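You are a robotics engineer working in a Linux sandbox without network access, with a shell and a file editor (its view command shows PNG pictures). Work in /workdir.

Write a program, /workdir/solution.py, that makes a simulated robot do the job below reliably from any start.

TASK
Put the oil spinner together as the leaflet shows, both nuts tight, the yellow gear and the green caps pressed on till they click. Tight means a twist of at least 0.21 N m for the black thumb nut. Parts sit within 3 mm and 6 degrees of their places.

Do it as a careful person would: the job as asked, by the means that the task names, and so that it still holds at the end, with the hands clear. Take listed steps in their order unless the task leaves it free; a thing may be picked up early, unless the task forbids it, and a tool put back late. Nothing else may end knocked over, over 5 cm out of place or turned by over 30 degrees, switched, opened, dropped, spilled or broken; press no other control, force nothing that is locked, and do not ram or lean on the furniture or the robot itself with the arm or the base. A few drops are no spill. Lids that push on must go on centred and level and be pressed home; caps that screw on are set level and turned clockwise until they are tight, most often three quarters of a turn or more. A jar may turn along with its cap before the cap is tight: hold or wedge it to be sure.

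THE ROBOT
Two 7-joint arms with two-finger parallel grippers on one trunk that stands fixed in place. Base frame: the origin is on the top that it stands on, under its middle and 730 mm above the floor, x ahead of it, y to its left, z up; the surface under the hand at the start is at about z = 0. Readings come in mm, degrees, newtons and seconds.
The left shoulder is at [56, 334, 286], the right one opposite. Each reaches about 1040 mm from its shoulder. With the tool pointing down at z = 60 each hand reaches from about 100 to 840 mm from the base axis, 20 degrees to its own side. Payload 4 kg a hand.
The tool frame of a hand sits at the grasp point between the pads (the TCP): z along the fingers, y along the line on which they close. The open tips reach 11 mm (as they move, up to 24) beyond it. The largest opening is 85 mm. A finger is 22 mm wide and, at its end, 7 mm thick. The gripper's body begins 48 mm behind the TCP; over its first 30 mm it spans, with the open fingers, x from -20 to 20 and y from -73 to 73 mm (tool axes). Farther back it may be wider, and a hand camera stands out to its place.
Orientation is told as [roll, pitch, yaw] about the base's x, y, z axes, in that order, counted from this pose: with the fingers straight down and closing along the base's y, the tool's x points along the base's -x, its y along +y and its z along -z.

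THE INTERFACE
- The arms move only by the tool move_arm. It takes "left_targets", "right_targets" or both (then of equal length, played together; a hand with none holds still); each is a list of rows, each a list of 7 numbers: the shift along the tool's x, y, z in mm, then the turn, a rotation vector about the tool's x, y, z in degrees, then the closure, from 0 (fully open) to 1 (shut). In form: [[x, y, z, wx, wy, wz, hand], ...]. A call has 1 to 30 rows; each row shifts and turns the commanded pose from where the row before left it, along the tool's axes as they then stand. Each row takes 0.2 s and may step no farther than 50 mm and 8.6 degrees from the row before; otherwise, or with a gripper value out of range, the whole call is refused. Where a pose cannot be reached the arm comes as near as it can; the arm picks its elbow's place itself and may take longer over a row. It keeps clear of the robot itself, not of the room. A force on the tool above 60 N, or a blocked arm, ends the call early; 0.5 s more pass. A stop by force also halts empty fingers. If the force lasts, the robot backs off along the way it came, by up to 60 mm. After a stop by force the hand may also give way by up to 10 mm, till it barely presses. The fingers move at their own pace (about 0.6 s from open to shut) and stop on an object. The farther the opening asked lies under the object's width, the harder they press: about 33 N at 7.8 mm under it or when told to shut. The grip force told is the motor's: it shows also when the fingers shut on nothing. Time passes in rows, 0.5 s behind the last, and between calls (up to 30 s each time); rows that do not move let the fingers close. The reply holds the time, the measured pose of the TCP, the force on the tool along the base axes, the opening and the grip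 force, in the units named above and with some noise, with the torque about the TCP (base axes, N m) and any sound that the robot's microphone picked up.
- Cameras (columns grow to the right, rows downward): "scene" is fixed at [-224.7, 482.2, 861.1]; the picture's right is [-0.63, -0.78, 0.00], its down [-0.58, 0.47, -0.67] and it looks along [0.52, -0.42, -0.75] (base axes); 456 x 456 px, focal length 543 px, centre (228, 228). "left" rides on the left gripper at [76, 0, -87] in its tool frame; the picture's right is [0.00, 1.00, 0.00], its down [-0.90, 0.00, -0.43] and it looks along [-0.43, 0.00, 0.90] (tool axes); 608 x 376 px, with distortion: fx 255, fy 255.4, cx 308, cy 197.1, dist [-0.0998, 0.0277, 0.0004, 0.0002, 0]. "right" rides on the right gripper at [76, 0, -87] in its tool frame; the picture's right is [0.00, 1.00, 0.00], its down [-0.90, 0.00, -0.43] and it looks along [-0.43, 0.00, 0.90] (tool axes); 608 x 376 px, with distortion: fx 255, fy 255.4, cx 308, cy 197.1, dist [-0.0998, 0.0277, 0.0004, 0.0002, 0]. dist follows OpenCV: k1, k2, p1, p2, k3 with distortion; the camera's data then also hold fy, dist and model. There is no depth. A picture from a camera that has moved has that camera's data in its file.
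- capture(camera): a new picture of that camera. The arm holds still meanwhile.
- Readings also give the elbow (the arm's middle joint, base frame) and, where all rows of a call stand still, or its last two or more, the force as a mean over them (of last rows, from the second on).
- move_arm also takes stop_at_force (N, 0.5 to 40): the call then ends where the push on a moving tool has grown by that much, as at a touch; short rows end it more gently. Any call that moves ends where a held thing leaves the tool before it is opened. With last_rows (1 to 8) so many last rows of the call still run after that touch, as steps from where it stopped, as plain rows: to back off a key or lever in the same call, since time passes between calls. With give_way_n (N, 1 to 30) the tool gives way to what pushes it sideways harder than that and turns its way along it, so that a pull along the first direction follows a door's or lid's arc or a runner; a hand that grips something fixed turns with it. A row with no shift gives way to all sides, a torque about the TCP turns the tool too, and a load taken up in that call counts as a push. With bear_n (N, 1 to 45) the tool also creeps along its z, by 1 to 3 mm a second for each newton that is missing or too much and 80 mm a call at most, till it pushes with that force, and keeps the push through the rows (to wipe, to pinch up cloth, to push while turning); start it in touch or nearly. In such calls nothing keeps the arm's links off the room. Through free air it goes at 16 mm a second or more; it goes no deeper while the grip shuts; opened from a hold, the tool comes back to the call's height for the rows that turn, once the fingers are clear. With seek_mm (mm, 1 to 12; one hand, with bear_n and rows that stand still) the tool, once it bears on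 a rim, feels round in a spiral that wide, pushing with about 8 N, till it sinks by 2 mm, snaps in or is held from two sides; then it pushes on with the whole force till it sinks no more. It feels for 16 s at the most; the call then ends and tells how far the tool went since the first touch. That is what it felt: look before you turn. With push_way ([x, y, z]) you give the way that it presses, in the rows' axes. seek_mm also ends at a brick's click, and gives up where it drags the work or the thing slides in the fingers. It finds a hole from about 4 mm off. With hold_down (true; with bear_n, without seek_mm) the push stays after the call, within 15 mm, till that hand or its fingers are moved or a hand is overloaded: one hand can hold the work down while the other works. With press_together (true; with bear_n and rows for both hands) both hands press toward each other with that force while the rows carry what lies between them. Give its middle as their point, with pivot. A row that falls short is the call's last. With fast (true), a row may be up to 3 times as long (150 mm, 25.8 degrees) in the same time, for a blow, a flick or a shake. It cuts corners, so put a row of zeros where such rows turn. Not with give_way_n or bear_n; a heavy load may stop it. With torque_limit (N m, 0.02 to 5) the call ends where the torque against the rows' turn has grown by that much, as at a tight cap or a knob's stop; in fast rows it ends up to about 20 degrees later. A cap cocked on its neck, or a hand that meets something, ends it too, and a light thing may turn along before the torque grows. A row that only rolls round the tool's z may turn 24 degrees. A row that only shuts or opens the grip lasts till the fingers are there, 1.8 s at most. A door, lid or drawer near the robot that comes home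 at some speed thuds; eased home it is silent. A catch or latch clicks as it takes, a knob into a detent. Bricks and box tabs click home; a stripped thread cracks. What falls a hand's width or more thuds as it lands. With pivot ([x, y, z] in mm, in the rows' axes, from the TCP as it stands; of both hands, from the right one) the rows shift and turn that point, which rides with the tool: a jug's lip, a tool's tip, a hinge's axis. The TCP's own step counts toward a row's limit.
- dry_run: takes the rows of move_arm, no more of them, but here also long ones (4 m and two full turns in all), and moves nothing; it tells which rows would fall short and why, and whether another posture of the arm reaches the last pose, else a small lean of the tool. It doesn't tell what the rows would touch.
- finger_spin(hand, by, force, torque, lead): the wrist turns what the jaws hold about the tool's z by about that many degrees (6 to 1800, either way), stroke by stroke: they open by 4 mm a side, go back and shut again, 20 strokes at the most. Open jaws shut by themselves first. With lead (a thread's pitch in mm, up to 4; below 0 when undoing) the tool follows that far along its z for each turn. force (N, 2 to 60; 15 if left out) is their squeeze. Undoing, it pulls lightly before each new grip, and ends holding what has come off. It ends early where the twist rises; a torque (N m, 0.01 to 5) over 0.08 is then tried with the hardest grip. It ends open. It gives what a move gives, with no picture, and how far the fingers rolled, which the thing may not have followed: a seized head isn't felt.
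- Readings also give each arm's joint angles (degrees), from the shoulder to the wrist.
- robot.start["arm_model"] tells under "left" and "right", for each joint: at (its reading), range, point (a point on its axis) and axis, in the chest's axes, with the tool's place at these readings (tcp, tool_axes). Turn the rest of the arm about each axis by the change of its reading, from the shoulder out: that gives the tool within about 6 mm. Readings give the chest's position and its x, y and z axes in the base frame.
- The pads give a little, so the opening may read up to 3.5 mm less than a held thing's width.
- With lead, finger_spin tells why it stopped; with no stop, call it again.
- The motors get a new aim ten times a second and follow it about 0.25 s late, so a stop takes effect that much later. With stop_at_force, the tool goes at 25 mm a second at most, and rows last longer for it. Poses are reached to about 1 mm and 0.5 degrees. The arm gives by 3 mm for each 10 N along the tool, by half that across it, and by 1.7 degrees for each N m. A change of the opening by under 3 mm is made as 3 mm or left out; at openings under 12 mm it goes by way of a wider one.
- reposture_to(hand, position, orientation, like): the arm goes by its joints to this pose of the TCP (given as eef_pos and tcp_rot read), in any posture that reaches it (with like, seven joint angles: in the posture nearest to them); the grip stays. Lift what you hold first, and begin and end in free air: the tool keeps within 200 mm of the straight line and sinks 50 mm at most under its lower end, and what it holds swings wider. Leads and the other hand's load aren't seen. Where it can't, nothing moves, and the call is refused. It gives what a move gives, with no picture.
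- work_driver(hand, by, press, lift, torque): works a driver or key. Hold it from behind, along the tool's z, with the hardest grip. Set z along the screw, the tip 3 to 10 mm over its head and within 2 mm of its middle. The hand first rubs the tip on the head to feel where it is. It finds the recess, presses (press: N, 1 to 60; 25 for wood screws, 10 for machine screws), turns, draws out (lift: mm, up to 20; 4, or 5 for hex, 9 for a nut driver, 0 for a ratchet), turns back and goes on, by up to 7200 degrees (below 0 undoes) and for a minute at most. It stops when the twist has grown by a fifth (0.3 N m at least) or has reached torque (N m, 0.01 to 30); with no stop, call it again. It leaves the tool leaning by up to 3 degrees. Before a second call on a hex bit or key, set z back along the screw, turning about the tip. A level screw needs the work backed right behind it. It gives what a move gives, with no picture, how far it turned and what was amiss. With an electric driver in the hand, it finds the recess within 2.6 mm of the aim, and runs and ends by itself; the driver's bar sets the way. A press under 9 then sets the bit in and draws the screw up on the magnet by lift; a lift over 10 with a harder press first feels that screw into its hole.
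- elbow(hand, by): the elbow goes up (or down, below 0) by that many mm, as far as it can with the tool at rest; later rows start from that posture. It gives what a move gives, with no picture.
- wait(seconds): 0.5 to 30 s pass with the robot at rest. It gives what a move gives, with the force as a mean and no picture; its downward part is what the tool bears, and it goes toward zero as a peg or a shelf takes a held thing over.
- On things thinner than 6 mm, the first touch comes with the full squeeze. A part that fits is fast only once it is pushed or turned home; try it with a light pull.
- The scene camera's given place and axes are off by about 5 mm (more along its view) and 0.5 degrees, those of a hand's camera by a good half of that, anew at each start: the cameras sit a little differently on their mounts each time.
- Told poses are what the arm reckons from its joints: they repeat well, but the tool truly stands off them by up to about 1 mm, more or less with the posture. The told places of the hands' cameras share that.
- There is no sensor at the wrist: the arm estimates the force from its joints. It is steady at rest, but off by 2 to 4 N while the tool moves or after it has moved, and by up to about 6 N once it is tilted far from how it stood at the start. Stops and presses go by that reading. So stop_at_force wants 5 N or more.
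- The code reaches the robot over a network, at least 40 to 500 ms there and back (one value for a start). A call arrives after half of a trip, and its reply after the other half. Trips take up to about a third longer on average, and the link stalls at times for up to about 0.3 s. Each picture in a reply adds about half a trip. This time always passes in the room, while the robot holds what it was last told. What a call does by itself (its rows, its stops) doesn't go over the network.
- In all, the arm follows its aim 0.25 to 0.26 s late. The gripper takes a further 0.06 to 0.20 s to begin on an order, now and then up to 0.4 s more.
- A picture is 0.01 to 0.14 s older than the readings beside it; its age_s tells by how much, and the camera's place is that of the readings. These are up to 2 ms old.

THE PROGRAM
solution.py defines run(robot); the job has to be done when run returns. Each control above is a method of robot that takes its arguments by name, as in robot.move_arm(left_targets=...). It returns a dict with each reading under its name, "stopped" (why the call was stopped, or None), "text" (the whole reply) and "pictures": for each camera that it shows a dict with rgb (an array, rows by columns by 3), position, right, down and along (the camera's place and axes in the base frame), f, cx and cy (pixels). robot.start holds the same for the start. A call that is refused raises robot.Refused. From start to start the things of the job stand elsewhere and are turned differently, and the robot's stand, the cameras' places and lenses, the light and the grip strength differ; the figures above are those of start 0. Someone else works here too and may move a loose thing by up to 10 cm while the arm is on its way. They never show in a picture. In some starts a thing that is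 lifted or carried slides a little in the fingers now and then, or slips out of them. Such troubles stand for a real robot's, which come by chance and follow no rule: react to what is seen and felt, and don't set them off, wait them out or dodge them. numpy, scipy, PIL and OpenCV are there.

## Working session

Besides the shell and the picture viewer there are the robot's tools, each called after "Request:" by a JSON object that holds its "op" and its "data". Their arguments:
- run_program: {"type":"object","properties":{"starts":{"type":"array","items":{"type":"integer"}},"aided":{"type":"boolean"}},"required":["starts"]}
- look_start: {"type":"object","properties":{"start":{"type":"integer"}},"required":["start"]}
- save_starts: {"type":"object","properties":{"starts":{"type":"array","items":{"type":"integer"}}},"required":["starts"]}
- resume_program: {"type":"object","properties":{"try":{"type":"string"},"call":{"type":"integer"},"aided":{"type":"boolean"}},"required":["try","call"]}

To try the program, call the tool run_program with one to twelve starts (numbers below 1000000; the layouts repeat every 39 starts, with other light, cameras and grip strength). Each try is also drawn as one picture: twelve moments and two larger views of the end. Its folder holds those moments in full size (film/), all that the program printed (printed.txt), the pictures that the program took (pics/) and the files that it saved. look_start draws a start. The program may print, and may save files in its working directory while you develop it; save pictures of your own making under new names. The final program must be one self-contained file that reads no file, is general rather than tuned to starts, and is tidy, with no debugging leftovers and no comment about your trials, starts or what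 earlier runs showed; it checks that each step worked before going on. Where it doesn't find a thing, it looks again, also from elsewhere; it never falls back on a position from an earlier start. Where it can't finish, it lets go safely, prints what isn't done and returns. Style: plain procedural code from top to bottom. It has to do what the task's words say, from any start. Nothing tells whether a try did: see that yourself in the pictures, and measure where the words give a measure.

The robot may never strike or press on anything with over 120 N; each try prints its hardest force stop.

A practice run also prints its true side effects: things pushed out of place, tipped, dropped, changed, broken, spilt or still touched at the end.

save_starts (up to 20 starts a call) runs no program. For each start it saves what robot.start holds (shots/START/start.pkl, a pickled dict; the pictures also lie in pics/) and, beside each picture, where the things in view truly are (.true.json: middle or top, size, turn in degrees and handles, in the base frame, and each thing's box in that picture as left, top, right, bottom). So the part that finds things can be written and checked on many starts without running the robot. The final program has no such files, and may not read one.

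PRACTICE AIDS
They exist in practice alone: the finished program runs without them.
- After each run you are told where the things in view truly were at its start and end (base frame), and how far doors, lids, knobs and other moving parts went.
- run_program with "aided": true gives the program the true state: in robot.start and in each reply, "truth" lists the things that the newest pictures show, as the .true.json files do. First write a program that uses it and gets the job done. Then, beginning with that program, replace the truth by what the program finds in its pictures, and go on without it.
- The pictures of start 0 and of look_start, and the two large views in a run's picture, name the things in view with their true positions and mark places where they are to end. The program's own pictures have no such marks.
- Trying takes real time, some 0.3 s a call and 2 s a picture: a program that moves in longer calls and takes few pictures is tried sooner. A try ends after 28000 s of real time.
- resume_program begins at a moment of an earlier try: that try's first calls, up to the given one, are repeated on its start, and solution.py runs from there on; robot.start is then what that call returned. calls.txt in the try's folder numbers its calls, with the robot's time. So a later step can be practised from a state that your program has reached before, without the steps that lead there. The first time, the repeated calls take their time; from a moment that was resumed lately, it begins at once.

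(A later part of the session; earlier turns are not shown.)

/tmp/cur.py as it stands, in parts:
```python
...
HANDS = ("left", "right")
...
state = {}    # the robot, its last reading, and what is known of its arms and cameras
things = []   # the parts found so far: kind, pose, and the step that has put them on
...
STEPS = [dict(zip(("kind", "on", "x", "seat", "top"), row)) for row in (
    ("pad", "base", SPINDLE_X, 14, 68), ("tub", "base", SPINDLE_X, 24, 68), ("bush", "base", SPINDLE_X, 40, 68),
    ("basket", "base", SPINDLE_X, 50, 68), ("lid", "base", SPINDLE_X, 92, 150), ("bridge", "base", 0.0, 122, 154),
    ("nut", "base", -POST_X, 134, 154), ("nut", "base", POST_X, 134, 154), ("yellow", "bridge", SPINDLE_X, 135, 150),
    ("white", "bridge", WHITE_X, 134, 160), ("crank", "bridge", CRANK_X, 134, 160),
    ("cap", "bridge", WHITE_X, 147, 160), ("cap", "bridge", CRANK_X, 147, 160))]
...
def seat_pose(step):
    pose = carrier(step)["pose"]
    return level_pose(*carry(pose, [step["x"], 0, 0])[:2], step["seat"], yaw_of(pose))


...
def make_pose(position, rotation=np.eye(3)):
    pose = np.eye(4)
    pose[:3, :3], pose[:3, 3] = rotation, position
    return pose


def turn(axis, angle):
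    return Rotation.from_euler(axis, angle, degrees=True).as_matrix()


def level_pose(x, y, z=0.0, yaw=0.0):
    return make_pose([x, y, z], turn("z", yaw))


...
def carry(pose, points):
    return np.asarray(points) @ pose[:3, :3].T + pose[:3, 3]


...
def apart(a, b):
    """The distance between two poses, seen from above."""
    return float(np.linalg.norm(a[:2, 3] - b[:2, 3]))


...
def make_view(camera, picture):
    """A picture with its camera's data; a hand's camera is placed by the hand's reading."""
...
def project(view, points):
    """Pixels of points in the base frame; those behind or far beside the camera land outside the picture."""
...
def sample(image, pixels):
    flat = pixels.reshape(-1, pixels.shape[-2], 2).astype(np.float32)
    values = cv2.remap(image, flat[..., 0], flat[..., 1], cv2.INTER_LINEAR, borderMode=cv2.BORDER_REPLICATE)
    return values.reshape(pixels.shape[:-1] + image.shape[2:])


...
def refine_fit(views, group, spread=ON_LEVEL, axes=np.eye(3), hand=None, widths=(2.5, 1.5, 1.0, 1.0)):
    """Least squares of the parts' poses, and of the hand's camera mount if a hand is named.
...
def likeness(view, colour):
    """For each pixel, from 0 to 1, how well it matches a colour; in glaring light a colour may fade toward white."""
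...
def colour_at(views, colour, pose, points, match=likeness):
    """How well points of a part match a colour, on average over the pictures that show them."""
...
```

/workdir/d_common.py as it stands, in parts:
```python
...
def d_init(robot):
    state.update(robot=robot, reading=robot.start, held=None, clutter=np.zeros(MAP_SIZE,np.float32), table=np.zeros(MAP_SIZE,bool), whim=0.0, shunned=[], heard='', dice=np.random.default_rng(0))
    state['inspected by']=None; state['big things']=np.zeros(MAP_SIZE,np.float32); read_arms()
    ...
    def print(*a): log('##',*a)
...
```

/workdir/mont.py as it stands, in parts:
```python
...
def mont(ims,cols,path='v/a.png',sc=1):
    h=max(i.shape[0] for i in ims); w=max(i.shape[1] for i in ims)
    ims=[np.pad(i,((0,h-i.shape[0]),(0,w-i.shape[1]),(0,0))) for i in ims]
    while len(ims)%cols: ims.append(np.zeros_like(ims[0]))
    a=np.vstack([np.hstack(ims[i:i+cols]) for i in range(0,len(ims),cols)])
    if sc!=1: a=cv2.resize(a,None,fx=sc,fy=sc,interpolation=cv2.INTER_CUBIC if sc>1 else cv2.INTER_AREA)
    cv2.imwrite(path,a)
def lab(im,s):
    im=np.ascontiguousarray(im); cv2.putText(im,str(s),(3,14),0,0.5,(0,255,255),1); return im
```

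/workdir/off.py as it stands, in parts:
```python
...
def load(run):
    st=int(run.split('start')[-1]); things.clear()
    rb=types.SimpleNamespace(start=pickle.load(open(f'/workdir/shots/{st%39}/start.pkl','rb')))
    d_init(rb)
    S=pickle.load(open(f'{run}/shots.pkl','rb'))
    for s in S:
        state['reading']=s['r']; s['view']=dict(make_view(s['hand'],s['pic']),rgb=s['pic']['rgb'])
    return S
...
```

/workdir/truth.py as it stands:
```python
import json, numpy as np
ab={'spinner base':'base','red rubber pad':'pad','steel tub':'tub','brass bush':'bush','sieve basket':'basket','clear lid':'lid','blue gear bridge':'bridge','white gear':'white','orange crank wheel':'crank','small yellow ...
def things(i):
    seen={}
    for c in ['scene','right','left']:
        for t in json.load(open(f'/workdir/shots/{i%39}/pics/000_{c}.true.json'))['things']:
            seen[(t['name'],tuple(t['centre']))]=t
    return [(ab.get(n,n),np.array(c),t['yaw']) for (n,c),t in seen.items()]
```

Request:
{"op": "run_program", "data": {"starts": [1018,1019,1020,1021,1022,1023]}}

```text
start 1018: the program ran to its end; ended at 1738 s after 805 calls; force stops 0; side effects: none; picture: runs/059_start1018/film.png
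truly, at the start (base frame, mm): spinner base middle [302.0, 134.0, 77.0], turned -88.0 degrees; red rubber pad middle [279.0, -194.0, 5.0], turned -101.0 degrees; steel tub middle [186.0, 478.0, 37.0], turned 61.0 degrees; brass bush middle [323.0, -261.0, 5.0], turned -6.0 degrees; sieve basket middle [433.0, 475.0, 50.0], turned -39.0 degrees; clear lid middle [445.0, -160.0, 13.0], turned -90.0 degrees; blue gear bridge middle [405.0, 111.0, 19.0], turned -90.0 degrees; white gear middle [192.0, 210.0, 6.0], turned 122.0 degrees; orange crank wheel middle [251.0, -75.0, 23.0], turned 77.0 degrees; small yellow gear middle [459.0, 136.0, 12.0], turned -40.0 degrees; black thumb nut middle [491.0, 315.0, 8.0], turned -37.0 degrees; black thumb nut middle [206.0, 304.0, 8.0], turned -53.0 degrees; green axle cap middle [399.0, 299.0, 9.0], turned 140.0 degrees; green axle cap middle [485.0, 39.0, 9.0], turned -31.0 degrees; leaflet middle [634.0, 110.0, 133.0], turned -90.0 degrees; short brown divider middle [432.0, -380.0, 27.0], turned -90.0 degrees
truly, at the end (base frame, mm): spinner base middle [302.0, 134.0, 77.0], turned -88.0 degrees; steel tub middle [301.0, 162.0, 61.0], turned -75.0 degrees; sieve basket middle [302.0, 163.0, 100.0], turned -81.0 degrees; clear lid middle [302.0, 163.0, 105.0], turned -73.0 degrees; blue gear bridge middle [303.0, 134.0, 141.0], turned -88.0 degrees; white gear middle [303.0, 133.0, 140.0], turned 64.0 degrees; orange crank wheel middle [304.0, 84.0, 157.0], turned -88.0 degrees; small yellow gear middle [302.0, 163.0, 147.0], turned 32.0 degrees; black thumb nut middle [306.0, 13.0, 142.0], turned -145.0 degrees; black thumb nut middle [299.0, 255.0, 142.0], turned -131.0 degrees; green axle cap middle [303.0, 133.0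, 155.0], turned 69.0 degrees; green axle cap middle [305.0, 83.0, 155.0], turned 61.0 degrees
brass bush: the brass bush is not where it was
The oil spinner is together.

start 1019: the program ran to its end; ended at 1838 s after 811 calls; force stops 0; side effects: none; picture: runs/059_start1019/film.png
truly, at the start (base frame, mm): spinner base middle [298.0, 309.0, 77.0], turned -84.0 degrees; red rubber pad middle [21.0, 182.0, 5.0], turned -81.0 degrees; steel tub middle [170.0, 597.0, 37.0], turned 103.0 degrees; brass bush middle [194.0, -2.0, 5.0], turned 176.0 degrees; sieve basket middle [338.0, 573.0, 50.0], turned -179.0 degrees; clear lid middle [490.0, 31.0, 13.0], turned -4.0 degrees; blue gear bridge middle [405.0, 311.0, 19.0], turned -90.0 degrees; orange crank wheel middle [229.0, -88.0, 23.0], turned -81.0 degrees; small yellow gear middle [251.0, 8.0, 12.0], turned -124.0 degrees; black thumb nut middle [151.0, 371.0, 8.0], turned 162.0 degrees; black thumb nut middle [460.0, 339.0, 8.0], turned 58.0 degrees; green axle cap middle [178.0, 460.0, 9.0], turned -133.0 degrees; green axle cap middle [382.0, 125.0, 9.0], turned 173.0 degrees; leaflet middle [609.0, 370.0, 133.0], turned -89.0 degrees; pink fried cracker middle [346.0, -180.0, 38.0], turned -90.0 degrees; yellow fried cracker middle [290.0, -180.0, 38.0], turned -90.0 degrees
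truly, at the end (base frame, mm): spinner base middle [298.0, 309.0, 77.0], turned -84.0 degrees; steel tub middle [296.0, 337.0, 61.0], turned 79.0 degrees; sieve basket middle [295.0, 338.0, 100.0], turned 142.0 degrees; clear lid middle [295.0, 338.0, 105.0], turned 29.0 degrees; blue gear bridge middle [298.0, 310.0, 141.0], turned -84.0 degrees; white gear middle [298.0, 309.0, 140.0], turned -61.0 degrees; orange crank wheel middle [303.0, 259.0, 157.0], turned -84.0 degrees; small yellow gear middle [295.0, 338.0, 147.0], turned -138.0 degrees; black thumb nut middle [310.0, 188.0, 142.0], turned 103.0 degrees; black thumb nut middle [285.0, 429.0, 142.0], turned -135.0 degrees; green axle cap middle [298.0, 309.0, 155.0], turned 89.0 degrees; green axle cap middle [304.0, 259.0, 155.0], turned 133.0 degrees
red pad: the right hand did not arrive (out of reach)
red pad: the thumb nut is not where it was
The oil spinner is together.

start 1020: the program ran to its end; ended at 1590 s after 714 calls; force stops 0; side effects: none; picture: runs/059_start1020/film.png
truly, at the start (base frame, mm): spinner base middle [216.0, -23.0, 77.0], turned 176.0 degrees; red rubber pad middle [130.0, -149.0, 5.0], turned 76.0 degrees; steel tub middle [252.0, 310.0, 37.0], turned -14.0 degrees; brass bush middle [224.0, -125.0, 5.0], turned -68.0 degrees; sieve basket middle [490.0, 206.0, 50.0], turned 92.0 degrees; clear lid middle [418.0, -339.0, 13.0], turned -81.0 degrees; blue gear bridge middle [418.0, -28.0, 19.0], turned -88.0 degrees; white gear middle [160.0, -437.0, 6.0], turned 115.0 degrees; orange crank wheel middle [235.0, -350.0, 23.0], turned -122.0 degrees; small yellow gear middle [303.0, -195.0, 12.0], turned 2.0 degrees; black thumb nut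 middle [217.0, 127.0, 8.0], turned 119.0 degrees; black thumb nut middle [483.0, 19.0, 8.0], turned 11.0 degrees; green axle cap middle [402.0, 213.0, 9.0], turned -124.0 degrees; green axle cap middle [353.0, -160.0, 9.0], turned -71.0 degrees; leaflet middle [634.0, -90.0, 133.0], turned -90.0 degrees; long cream divider middle [508.0, -580.0, 27.0], turned -90.0 degrees
truly, at the end (base frame, mm): spinner base middle [216.0, -23.0, 77.0], turned 176.0 degrees; steel tub middle [245.0, -26.0, 61.0], turned -46.0 degrees; sieve basket middle [245.0, -25.0, 100.0], turned 43.0 degrees; clear lid middle [245.0, -25.0, 105.0], turned -24.0 degrees; blue gear bridge middle [216.0, -22.0, 141.0], turned 176.0 degrees; white gear middle [215.0, -23.0, 140.0], turned -175.0 degrees; orange crank wheel middle [165.0, -18.0, 157.0], turned 177.0 degrees; small yellow gear middle [245.0, -25.0, 147.0], turned 133.0 degrees; black thumb nut middle [95.0, -15.0, 142.0], turned 158.0 degrees; black thumb nut middle [337.0, -32.0, 142.0], turned -142.0 degrees; green axle cap middle [215.0, -22.0, 155.0], turned -131.0 degrees; green axle cap middle [165.0, -19.0, 155.0], turned -23.0 degrees
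The oil spinner is together.

start 1021: the program ran to its end; ended at 1581 s after 763 calls; force stops 0; side effects: none; picture: runs/059_start1021/film.png
truly, at the start (base frame, mm): spinner base middle [189.0, 177.0, 77.0], turned -169.0 degrees; red rubber pad middle [127.0, 40.0, 5.0], turned 18.0 degrees; steel tub middle [197.0, 382.0, 37.0], turned 86.0 degrees; brass bush middle [123.0, -85.0, 5.0], turned 23.0 degrees; sieve basket middle [409.0, 475.0, 50.0], turned -86.0 degrees; clear lid middle [384.0, -105.0, 13.0], turned -177.0 degrees; blue gear bridge middle [430.0, 241.0, 19.0], turned -93.0 degrees; white gear middle [362.0, 34.0, 6.0], turned -139.0 degrees; orange crank wheel middle [250.0, -144.0, 23.0], turned 167.0 degrees; small yellow gear middle [367.0, 310.0, 12.0], turned 7.0 degrees; black thumb nut middle [260.0, 612.0, 8.0], turned -80.0 degrees; black thumb nut middle [489.0, 354.0, 8.0], turned 150.0 degrees; green axle cap middle [488.0, 156.0, 9.0], turned -30.0 degrees; green axle cap middle [481.0, 255.0, 9.0], turned -143.0 degrees; leaflet middle [630.0, 209.0, 133.0], turned -90.0 degrees; pink fried cracker middle [346.0, -280.0, 38.0], turned -90.0 degrees
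truly, at the end (base frame, mm): spinner base middle [189.0, 177.0, 77.0], turned -169.0 degrees; steel tub middle [218.0, 183.0, 61.0], turned 35.0 degrees; sieve basket middle [217.0, 182.0, 100.0], turned -150.0 degrees; clear lid middle [218.0, 183.0, 105.0], turned -162.0 degrees; blue gear bridge middle [189.0, 177.0, 141.0], turned -169.0 degrees; white gear middle [188.0, 177.0, 140.0], turned -173.0 degrees; orange crank wheel middle [139.0, 167.0, 157.0], turned -169.0 degrees; small yellow gear middle [217.0, 182.0, 147.0], turned -27.0 degrees; black thumb nut middle [308.0, 200.0, 142.0], turned -167.0 degrees; black thumb nut middle [70.0, 153.0, 142.0], turned -29.0 degrees; green axle cap middle [188.0, 177.0, 156.0], turned -171.0 degrees; green axle cap middle [139.0, 167.0, 156.0], turned 48.0 degrees
steel tub: the steel tub is not where it was
The oil spinner is together.

start 1022: the program ran to its end; ended at 1414 s after 666 calls; force stops 0; side effects: none; picture: runs/059_start1022/film.png
truly, at the start (base frame, mm): spinner base middle [263.0, 102.0, 77.0], turned 65.0 degrees; red rubber pad middle [68.0, -136.0, 5.0], turned 23.0 degrees; steel tub middle [279.0, 419.0, 37.0], turned -171.0 degrees; brass bush middle [483.0, -31.0, 5.0], turned 150.0 degrees; sieve basket middle [476.0, 429.0, 50.0], turned -133.0 degrees; clear lid middle [529.0, -206.0, 13.0], turned 2.0 degrees; blue gear bridge middle [405.0, 111.0, 19.0], turned -90.0 degrees; white gear middle [457.0, 124.0, 6.0], turned -21.0 degrees; orange crank wheel middle [340.0, -189.0, 23.0], turned 50.0 degrees; small yellow gear middle [256.0, -223.0, 12.0], turned 125.0 degrees; black thumb nut middle [342.0, 292.0, 8.0], turned 96.0 degrees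; black thumb nut middle [456.0, 287.0, 8.0], turned 64.0 degrees; green axle cap middle [479.0, 177.0, 9.0], turned 143.0 degrees; green axle cap middle [455.0, -92.0, 9.0], turned -112.0 degrees; short brown divider middle [432.0, -380.0, 27.0], turned -90.0 degrees; pink fried cracker middle [346.0, -380.0, 38.0], turned -90.0 degrees
truly, at the end (base frame, mm): spinner base middle [263.0, 102.0, 77.0], turned 65.0 degrees; steel tub middle [250.0, 75.0, 61.0], turned 52.0 degrees; sieve basket middle [251.0, 76.0, 100.0], turned 156.0 degrees; clear lid middle [251.0, 77.0, 105.0], turned 50.0 degrees; blue gear bridge middle [263.0, 103.0, 141.0], turned 65.0 degrees; white gear middle [264.0, 104.0, 140.0], turned 24.0 degrees; orange crank wheel middle [286.0, 149.0, 157.0], turned 65.0 degrees; small yellow gear middle [251.0, 76.0, 147.0], turned 96.0 degrees; black thumb nut middle [315.0, 212.0, 142.0], turned 10.0 degrees; black thumb nut middle [211.0, -7.0, 142.0], turned -172.0 degrees; green axle cap middle [264.0, 104.0, 156.0], turned -157.0 degrees; green axle cap middle [285.0, 149.0, 156.0], turned 177.0 degrees
The oil spinner is together.

start 1023: the program ran to its end; ended at 1599 s after 798 calls; force stops 0; side effects: none; picture: runs/059_start1023/film.png
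truly, at the start (base frame, mm): spinner base middle [284.0, 586.0, 77.0], turned -84.0 degrees; red rubber pad middle [135.0, 644.0, 5.0], turned -26.0 degrees; steel tub middle [114.0, 895.0, 37.0], turned 10.0 degrees; brass bush middle [234.0, 332.0, 5.0], turned -180.0 degrees; sieve basket middle [339.0, 971.0, 50.0], turned 62.0 degrees; clear lid middle [408.0, 331.0, 13.0], turned -96.0 degrees; blue gear bridge middle [397.0, 590.0, 19.0], turned -94.0 degrees; white gear middle [498.0, 555.0, 6.0], turned -99.0 degrees; orange crank wheel middle [81.0, 442.0, 23.0], turned 178.0 degrees; small yellow gear middle [200.0, 291.0, 12.0], turned -169.0 degrees; black thumb nut middle [468.0, 653.0, 8.0], turned 59.0 degrees; black thumb nut middle [285.0, 826.0, 8.0], turned -13.0 degrees; green axle cap middle [219.0, 773.0, 9.0], turned 108.0 degrees; green axle cap middle [478.0, 472.0, 9.0], turned -179.0 degrees; pink fried cracker middle [346.0, 120.0, 38.0], turned -90.0 degrees; yellow fried cracker middle [290.0, 120.0, 38.0], turned -90.0 degrees
truly, at the end (base frame, mm): spinner base middle [284.0, 586.0, 77.0], turned -84.0 degrees; steel tub middle [281.0, 615.0, 61.0], turned -13.0 degrees; sieve basket middle [281.0, 615.0, 100.0], turned 52.0 degrees; clear lid middle [281.0, 616.0, 105.0], turned -46.0 degrees; blue gear bridge middle [285.0, 586.0, 141.0], turned -84.0 degrees; white gear middle [285.0, 585.0, 140.0], turned 178.0 degrees; orange crank wheel middle [291.0, 535.0, 157.0], turned -84.0 degrees; small yellow gear middle [281.0, 615.0, 147.0], turned -107.0 degrees; black thumb nut middle [272.0, 706.0, 142.0], turned -61.0 degrees; black thumb nut middle [297.0, 466.0, 142.0], turned -66.0 degrees; green axle cap middle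 [285.0, 585.0, 156.0], turned 104.0 degrees; green axle cap middle [290.0, 535.0, 156.0], turned 118.0 degrees
lid: the left hand did not arrive (stopped in row 6 (left hand): the held thing left the tool; the commanded pose is now the measured one)
The oil spinner is together.
```

View /workdir/runs/058_start1016/film.png

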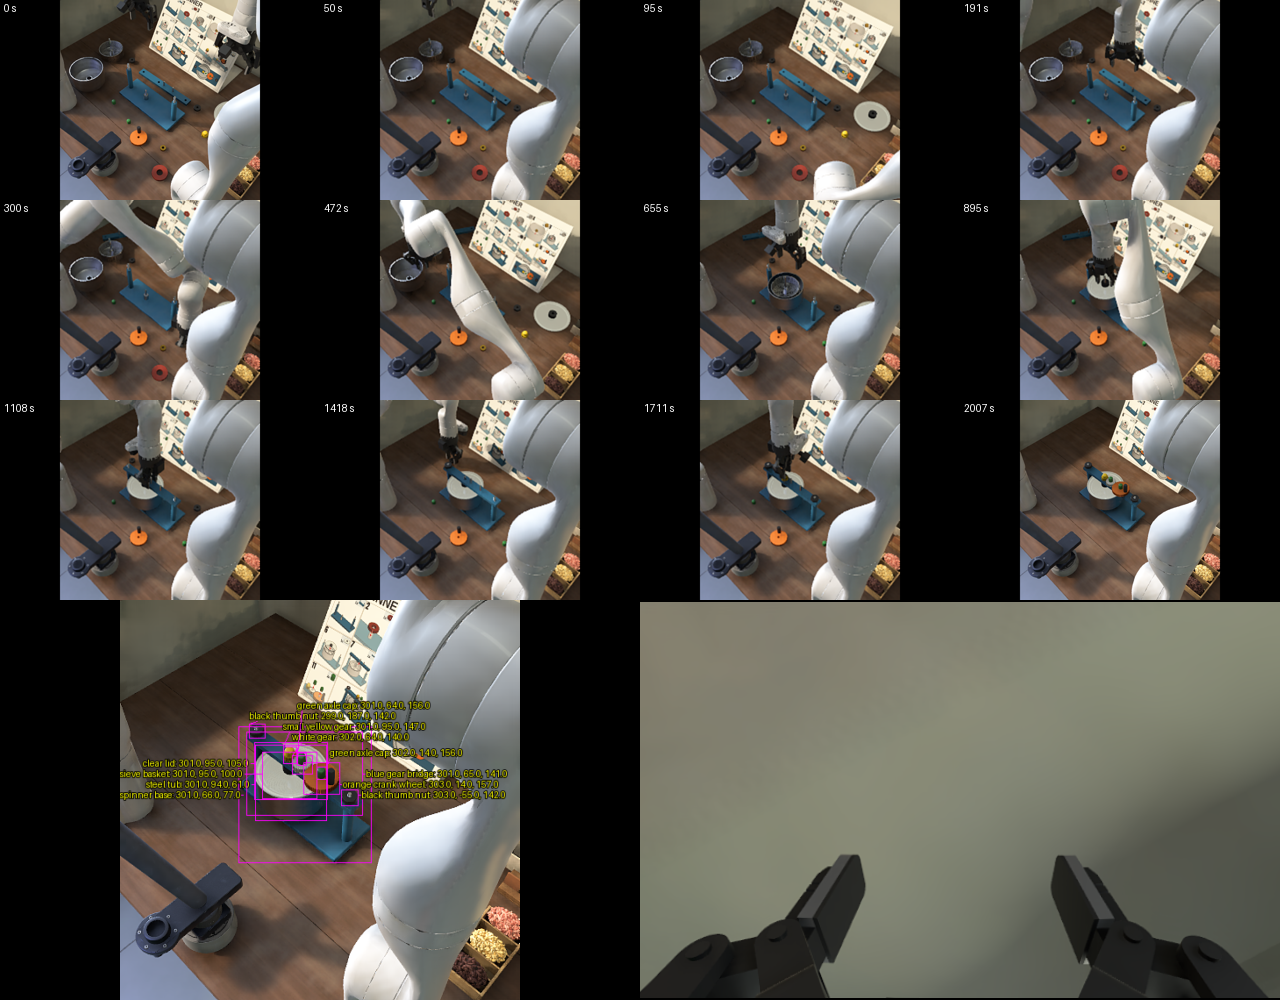

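```bash
cd /workdir; ls runs/058_start1016; head -c 1500 runs/058_start1016/calls.txt; echo; grep -n -i "finger_spin" runs/058_start1016/calls.txt | cut -c1-400; grep -n -i -E "snap|click|thud|heard" runs/058_start1016/calls.txt | cut -c1-250; cat lastpics.py
```

```text
calls.txt
film
film.png
pics
printed.txt
solution.py
1 0.9 s move_arm
2 3.9 s reposture_to
3 5.9 s move_arm
4 10.1 s reposture_to
5 11.1 s move_arm
6 15.7 s reposture_to
7 18.7 s move_arm
8 21.7 s move_arm
9 24.6 s move_arm
10 25.6 s move_arm
11 25.9 s capture
12 29.0 s move_arm
13 31.9 s move_arm
14 32.9 s move_arm
15 33.9 s move_arm
16 34.1 s capture
17 36.8 s move_arm
18 37.8 s move_arm
19 38.0 s capture
20 42.0 s move_arm
21 43.0 s move_arm
22 43.2 s capture
23 46.5 s move_arm
24 47.5 s move_arm
25 47.7 s capture
26 50.3 s move_arm
27 54.5 s reposture_to
28 62.5 s reposture_to
29 65.8 s move_arm
30 66.8 s move_arm
31 67.0 s capture
32 70.2 s move_arm
33 73.1 s move_arm
34 74.1 s move_arm
35 75.1 s move_arm
36 75.3 s capture
37 77.9 s move_arm
38 78.9 s move_arm
39 79.2 s capture
40 82.8 s move_arm
41 84.8 s move_arm
42 85.8 s elbow
43 86.8 s move_arm
44 87.0 s capture
45 90.1 s move_arm
46 91.0 s move_arm
47 91.3 s capture
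48 94.3 s move_arm
49 95.3 s move_arm
50 95.5 s capture
51 100.2 s move_arm
52 103.9 s move_arm
53 107.7 s move_arm
54 111.5 s move_arm
55 112.9 s move_arm
56 113.8 s move_arm
57 114.1 s capture
58 118.3 s move_arm
59 119.4 s move_arm
60 119.6 s capture
61 121.9 s move_arm
62 122.9 s move_arm
63 123.3 s capture
64 126.8 s move_arm
65 129.8 s move_arm
66 132.7 s move_arm
67 134.9 s elbow
68 137.8 s move_arm
69 138.8 s move_arm
70 139.1 s capture
71 169.4 s move_arm
72 173.6 s reposture_to
73 177.8 s reposture_to
74 180.2 s move_arm
75 181.2 s move_arm
76 181.5 s capture
77 184.8 s move_arm
78 186.4 s move_
667:667 1230.4 s finger_spin
668:668 1293.8 s finger_spin
669:669 1346.6 s finger_spin
672:672 1360.5 s finger_spin
716:716 1506.1 s finger_spin
717:717 1577.6 s finger_spin
718:718 1625.3 s finger_spin
719:719 1637.0 s finger_spin
import sys,glob,cv2,numpy as np,os
rows=[]
for d in sys.argv[1:]:
    ps=sorted(glob.glob(d+'/pics/*_left.png')+glob.glob(d+'/pics/*_right.png'),key=lambda p:int(os.path.basename(p).split('_')[0]))[-2:]
    ims=[cv2.imread(p) for p in ps]
    r=np.hstack(ims); cv2.putText(r,d.split('start')[-1],(5,22),0,0.8,(0,0,255),2); rows.append(r)
cv2.imwrite('v/last.png',np.vstack(rows))
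```

```bash
cd /workdir; ls runs/058_start1016/pics | wc -l; ls runs/058_start1016/pics | grep png | tr '\n' ' ' | cut -c1-3000; echo; sed -n 380,600p runs/058_start1016/calls.txt | grep capture | tr '\n' ';'; cat mont.py
```

```text
274
000_left.png 000_right.png 000_scene.png 015_left.png 021_left.png 025_left.png 029_left.png 032_left.png 040_right.png 046_right.png 050_right.png 056_right.png 060_right.png 064_right.png 073_right.png 077_right.png 080_right.png 089_right.png 097_left.png 1003_right.png 1010_right.png 101_left.png 108_left.png 114_left.png 117_left.png 136_left.png 153_left.png 171_left.png 180_left.png 186_left.png 189_left.png 205_left.png 208_left.png 221_left.png 226_left.png 234_right.png 240_right.png 245_right.png 250_right.png 254_right.png 262_right.png 266_right.png 284_right.png 286_right.png 299_right.png 305_right.png 312_left.png 317_left.png 320_left.png 337_left.png 339_left.png 349_left.png 355_left.png 361_left.png 379_left.png 381_left.png 391_left.png 396_left.png 401_left.png 418_left.png 420_left.png 435_left.png 440_left.png 443_left.png 447_left.png 451_left.png 454_left.png 460_left.png 464_left.png 479_left.png 481_left.png 493_left.png 498_left.png 501_left.png 505_left.png 509_left.png 512_left.png 518_left.png 525_right.png 530_right.png 533_right.png 551_right.png 553_right.png 565_right.png 571_right.png 574_right.png 581_right.png 585_right.png 588_right.png 595_right.png 600_right.png 618_right.png 621_right.png 632_right.png 638_right.png 645_left.png 650_left.png 653_left.png 670_left.png 674_left.png 686_left.png 691_left.png 696_left.png 713_left.png 715_left.png 740_left.png 745_left.png 748_left.png 766_left.png 768_left.png 786_left.png 793_left.png 796_left.png 812_left.png 814_left.png 829_left.png 834_left.png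 839_left.png 856_left.png 858_left.png 868_left.png 873_left.png 879_left.png 897_left.png 900_left.png 910_left.png 916_left.png 920_left.png 937_left.png 939_left.png 952_left.png 957_left.png 964_right.png 969_right.png 973_right.png 987_right.png 990_right.png 

389 728.7 s capture;394 737.3 s capture;397 741.0 s capture;401 747.1 s capture;405 753.3 s capture;408 757.9 s capture;413 766.3 s capture;417 773.4 s capture;432 790.3 s capture;434 792.3 s capture;445 813.9 s capture;450 822.4 s capture;453 826.0 s capture;457 832.1 s capture;461 838.3 s capture;464 842.8 s capture;469 851.3 s capture;476 868.7 s capture;481 877.0 s capture;484 880.5 s capture;501 899.3 s capture;503 902.0 s capture;515 925.3 s capture;521 934.7 s capture;524 938.1 s capture;530 949.7 s capture;534 955.6 s capture;537 959.9 s capture;544 971.5 s capture;549 981.0 s capture;566 1000.2 s capture;569 1004.1 s capture;580 1025.4 s capture;586 1035.2 s capture;592 1051.7 s capture;597 1060.2 s capture;600 1066.8 s capture;import pickle,sys,cv2,numpy as np
def mont(ims,cols,path='v/a.png',sc=1):
    h=max(i.shape[0] for i in ims); w=max(i.shape[1] for i in ims)
    ims=[np.pad(i,((0,h-i.shape[0]),(0,w-i.shape[1]),(0,0))) for i in ims]
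    while len(ims)%cols: ims.append(np.zeros_like(ims[0]))
    a=np.vstack([np.hstack(ims[i:i+cols]) for i in range(0,len(ims),cols)])
    if sc!=1: a=cv2.resize(a,None,fx=sc,fy=sc,interpolation=cv2.INTER_CUBIC if sc>1 else cv2.INTER_AREA)
    cv2.imwrite(path,a)
def lab(im,s):
    im=np.ascontiguousarray(im); cv2.putText(im,str(s),(3,14),0,0.5,(0,255,255),1); return im
```

```bash
cd /workdir; python3 - <<'E'
import glob,cv2,numpy as np,os
tiles=[]
for d in sorted(glob.glob('runs/05[89]_start*')):
    ps=sorted(glob.glob(d+'/pics/*_left.png')+glob.glob(d+'/pics/*_right.png'),key=lambda p:int(os.path.basename(p).split('_')[0]))[-1:]
    im=cv2.imread(ps[0])[0:340,60:548].copy()
    cv2.putText(im,d.split('start')[-1],(5,22),0,0.8,(0,0,255),2); tiles.append(im)
cv2.imwrite('v/last.png',np.vstack([np.hstack(tiles[i:i+3]) for i in range(0,12,3)]))
E
```

```text
(no output)
```

View /workdir/v/last.png

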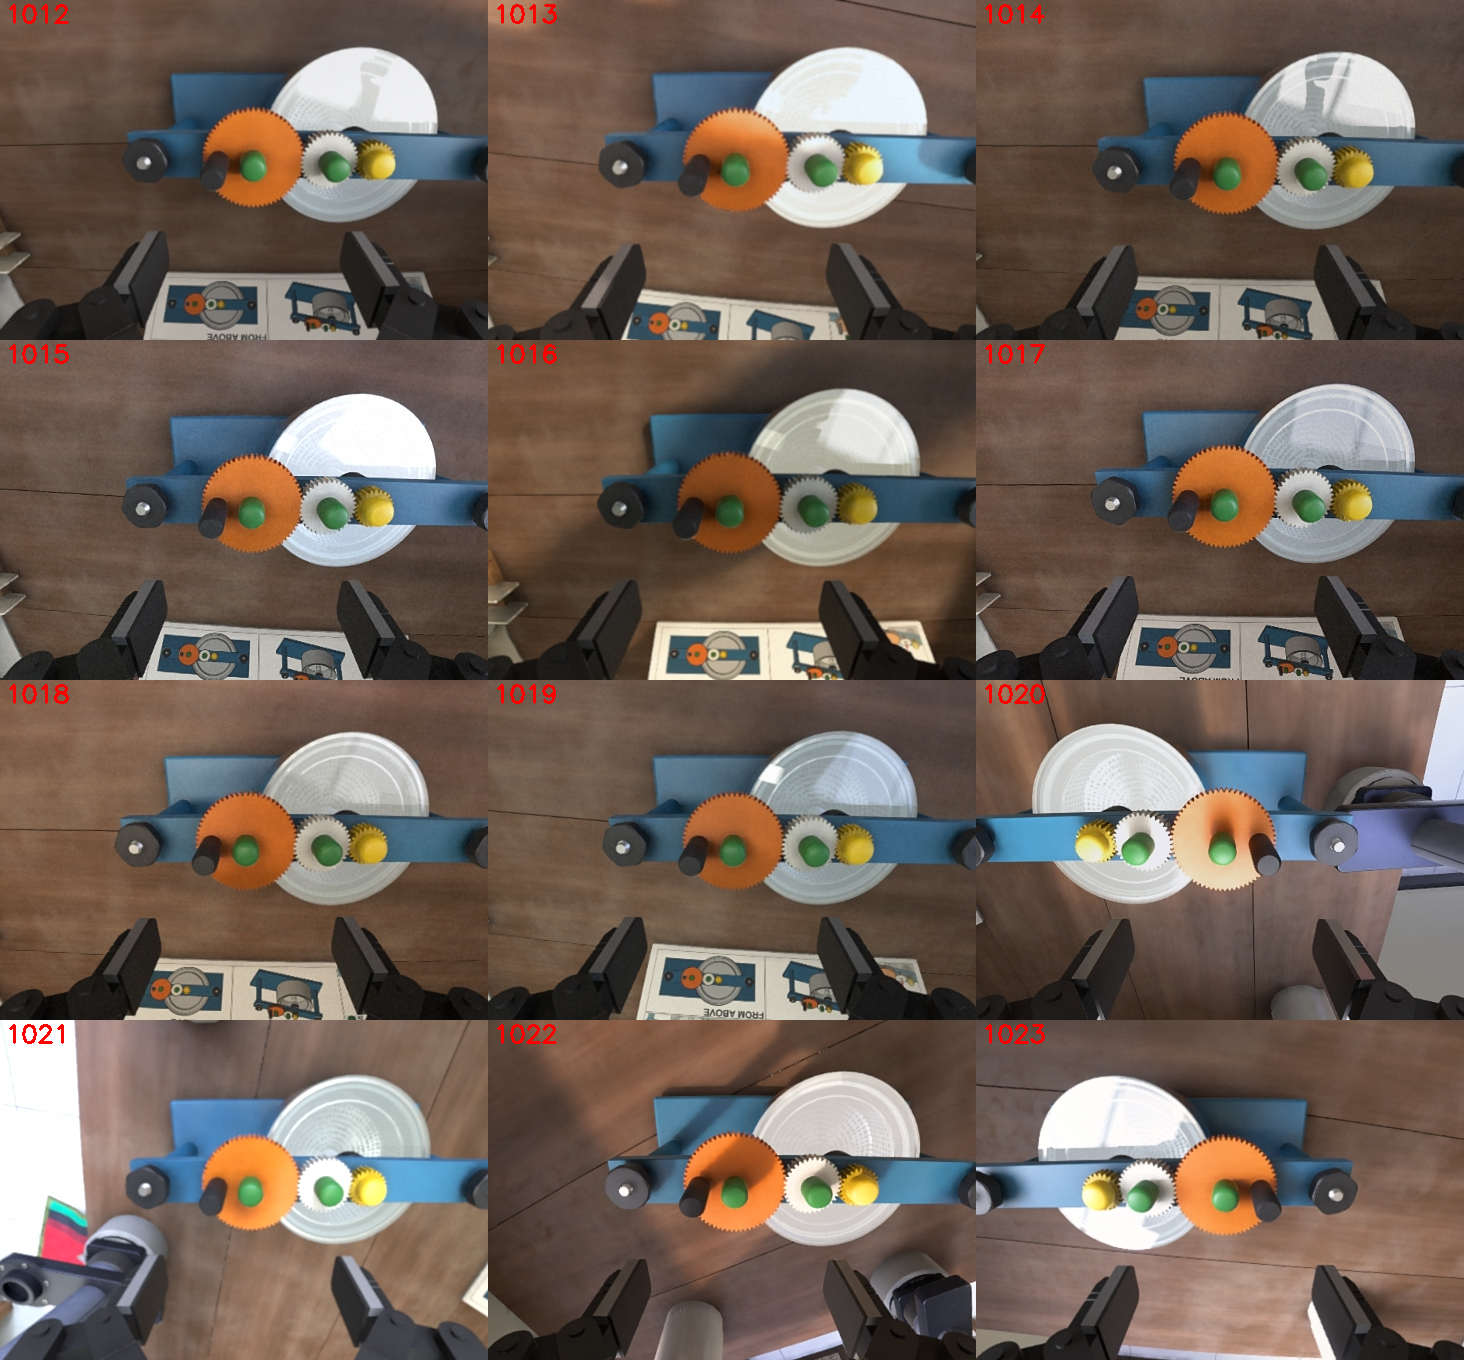

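```bash
cd /workdir; python3 - <<'E'
import glob,cv2,numpy as np,os
from mont import *
d='runs/058_start1016/pics/'
ps=sorted(glob.glob(d+'*.png'),key=lambda p:int(os.path.basename(p).split('_')[0]))
ps=[p for p in ps if 435<=int(os.path.basename(p).split('_')[0])<=600]
mont([lab(cv2.imread(p),os.path.basename(p)) for p in ps],5,sc=0.52)
print(len(ps))
E
```

```text
30
```

View /workdir/v/a.png

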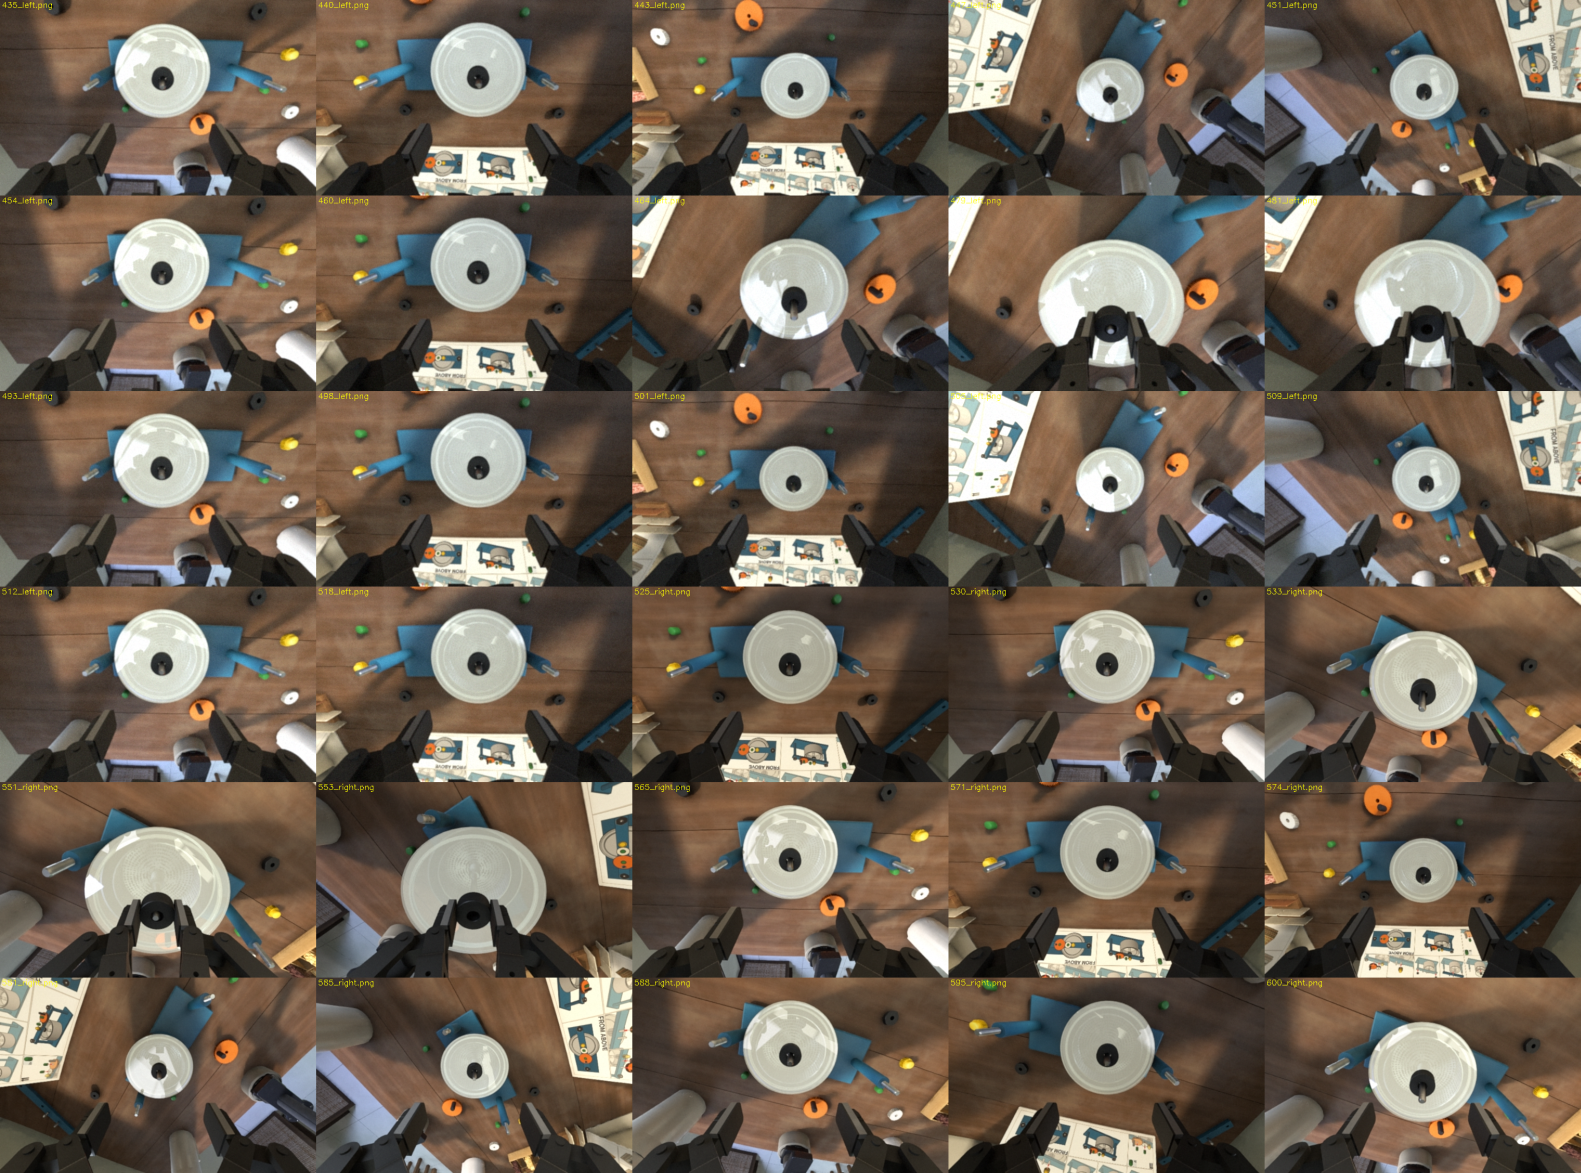

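```bash
cd /workdir; cat runs/058_start1016/pics/435_left.json; echo; cat off.py | head -80; ls shots | head -80 | tr '\n' ' '
```

```text
{"position": [353.5, 95.8, 301.2], "right": [0.0179, -0.9999, -0.0006], "down": [-0.9021, -0.0165, 0.4312], "along": [-0.431, -0.0072, -0.9023], "f": 255.0, "cx": 308.0, "cy": 197.1, "fy": 255.4, "dist": [-0.0998, 0.0277, 0.0004, 0.0002, 0], "model": "radial", "age_s": 0.037}
# offline harness
import glob,pickle,sys,types
import numpy as np, cv2
from mont import mont, lab
np.set_printoptions(suppress=True,precision=2,linewidth=170)
import os
for f in sorted(glob.glob('/workdir/src/p*.py'))+['/workdir/d_common.py']: exec(compile(open(f).read(),f,'exec'))
import truth as TR
def load(run):
    st=int(run.split('start')[-1]); things.clear()
    rb=types.SimpleNamespace(start=pickle.load(open(f'/workdir/shots/{st%39}/start.pkl','rb')))
    d_init(rb)
    S=pickle.load(open(f'{run}/shots.pkl','rb'))
    for s in S:
        state['reading']=s['r']; s['view']=dict(make_view(s['hand'],s['pic']),rgb=s['pic']['rgb'])
    return S
def truth_things(S):
    things.clear()
    for s in S:
        if s.get('truth'): d_truth(s['truth'])
    for t in things: t['true']=t['pose'].copy()
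def overlay(view,group,c=None,w=70,sc=3):
    if c is None: c=project(view,carry(group[0]['pose'],[0,0,8.]))
    M=np.array([[sc,0,(w-c[0])*sc],[0,sc,(w-c[1])*sc]],float)
    im=cv2.warpAffine(view['rgb'][...,::-1].astype(np.uint8),M,(2*w*sc,2*w*sc),flags=cv2.INTER_CUBIC)
    for t in group:
        s=scan_edges(view,t,3)
        if s:
            for p in s['pixels']: cv2.circle(im,tuple(np.round((M@[*p,1])*16).astype(int)),14,(0,255,0) if t['kind']!='cap' else (255,0,255),-1,cv2.LINE_AA,4)
    return im

def restore(s):
    things[:]=pickle.loads(pickle.dumps(s['things'])); state['reading']=s['r']
    for h in HANDS: state[h]['mount']=s['mounts'][h]
    state['held']=None
    for t in things:
        if 'in_hand' in t: t['hold']=dict(in_hand=t['in_hand'],width=GRIPS[t['kind']][0])
    if s['held']:
        state['held']=t=min((t for t in things if t['kind']==s['held'] and 'hold' in t and not t['step']),key=lambda t:0 if COUNT[t['kind']]==1 else -t['pose'][2,3]); t['pose']=held_pose(s['hand'])
def true_of(s,kind): return [(t['centre'],t['foot_top_z'],t['yaw'],t['tilt']) for t in s['truth'] if AB.get(t['name'])==kind]
def replay_survey(S):
    V=[s['view'] for s in S if s['tag']=='views_from' and not s['things']]
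    things.clear()
    for n in range(2,len(V)+1): map_clutter(V[:n])
    return V
def map_image(V=[]):
    H=height_map(); im=cv2.applyColorMap(np.clip(H*0.9,0,255).astype(np.uint8),cv2.COLORMAP_JET); im[H==0]=255; im[H>800]=90
    for v in V:
        i,j=cells(v['tool'][:3,3]); a,b=cells(eye_pose(v)[:3,3]); cv2.circle(im,(int(j),int(i)),6,(0,0,0),-1); cv2.line(im,(int(j),int(i)),(int(b),int(a)),(0,0,0),2)
    return im[::-1,::-1][60:,:]
def replay_to(S,s):
    V=replay_survey(S); restore(next(x for x in S if len(x['things'])>=14)); map_clutter(V); restore(s); return V
0 1 10 100 101 102 103 104 105 106 107 108 109 11 110 111 112 113 114 115 116 117 118 119 12 120 121 122 123 124 125 126 127 128 129 13 130 131 132 133 134 135 136 137 138 139 14 140 141 142 143 144 145 146 147 148 149 15 150 151 152 153 154 155 156 157 158 159 16 17 18 19 2 20 21 22 23 24 25 26 
```

```bash
cd /workdir; cat > t37.py <<'E'
from off import *
import json
def views_of(run,nums):
    V=[]
    for n in nums:
        p=glob.glob(f'{run}/pics/{n:03d}_*.png')[0]; j=json.load(open(p[:-4]+'.json'))
        hand='left' if 'left' in p else 'right'
        j['rgb']=cv2.imread(p)[...,::-1]
        v=make_view('scene',j); v['camera']=hand
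        # tool from camera
        R=np.array([[0,1,0],[-0.9026,0,-0.4305],[-0.4305,0,0.9026]]).T
        v['tool']=v['told']@np.linalg.inv(make_pose([76,0,-87],R)); v['opening']=85.
        V.append(v)
    return V
if __name__=='__main__':
    run='runs/058_start1016'
    things.clear()
    rb=types.SimpleNamespace(start=pickle.load(open(f'/workdir/shots/{1016%39}/start.pkl','rb'))); d_init(rb)
    for nums in ((435,440),(454,460),(493,498),(512,518),(525,530),(565,571),(588,595)):
        V=views_of(run,nums)
        things.clear()
        for h in HANDS: state[h]['mount']=np.zeros(6)
        base=dict(kind='base',pose=level_pose(301,66,0,-89),step=None,lost=False); things.append(base)
        things.append(dict(kind='bridge',pose=level_pose(0,800),step=None,lost=True))
        lid=dict(kind='lid',pose=seat_pose(STEPS[4]),step=None,lost=False); things.append(lid)
        refine_fit(V,[base,lid],hand=V[0]['camera'],widths=(6,6,4,3,2,1.5,1,1))
        face=[turn("z", angle) @ [0.7*16, 0, 26] for angle in range(0, 360, 30)]
        print(nums,'base',round(base['support'],2),'lid',round(lid['support'],2),'off',round(apart(lid['pose'],seat_pose(STEPS[4])),2),
              'black',round(colour_at(V,'black',lid['pose'],face),2),round(colour_at(V,'black',lid['pose'],face,likeness_in_any_light),2))
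        v=V[0]; px=project(v,carry(lid['pose'],face)); likeness(v,'black')
        print('   rgb',sample(v['image'],px[None])[0].mean(0),'tints',sample(v['tints'],px[None])[0].mean(0), 'table like',sample(likeness(v,'table'),px[None])[0].mean(0))
E
python3 t37.py
```

```text
(435, 440) base 0.61 lid 0.77 off 0.71 black 0.66 0.66
   rgb [49.64 52.07 52.6 ] tints [-0.64 -0.28 -0.22] table like 0.00038262166
(454, 460) base 0.62 lid 0.77 off 0.73 black 0.67 0.67
   rgb [51.29 53.8  55.06] tints [-0.65 -0.28 -0.22] table like 0.0003707325
(493, 498) base 0.61 lid 0.77 off 0.19 black 0.66 0.66
   rgb [49.46 51.38 52.37] tints [-0.63 -0.27 -0.22] table like 0.00045337738
(512, 518) base 0.63 lid 0.77 off 0.22 black 0.64 0.64
   rgb [51.17 53.65 54.09] tints [-0.63 -0.28 -0.21] table like 0.00043268918
(525, 530) base 0.66 lid 0.8 off 0.15 black 0.68 0.92
   rgb [31.7  31.96 29.91] tints [-0.79 -0.29 -0.26] table like 0.0002679059
(565, 571) base 0.65 lid 0.8 off 0.88 black 0.69 0.83
   rgb [47.31 48.02 46.84] tints [-0.62 -0.27 -0.21] table like 0.0006688207
(588, 595) base 0.65 lid 0.8 off 0.82 black 0.6 0.83
   rgb [41.24 41.04 39.58] tints [-0.74 -0.27 -0.21] table like 0.0041545783
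```

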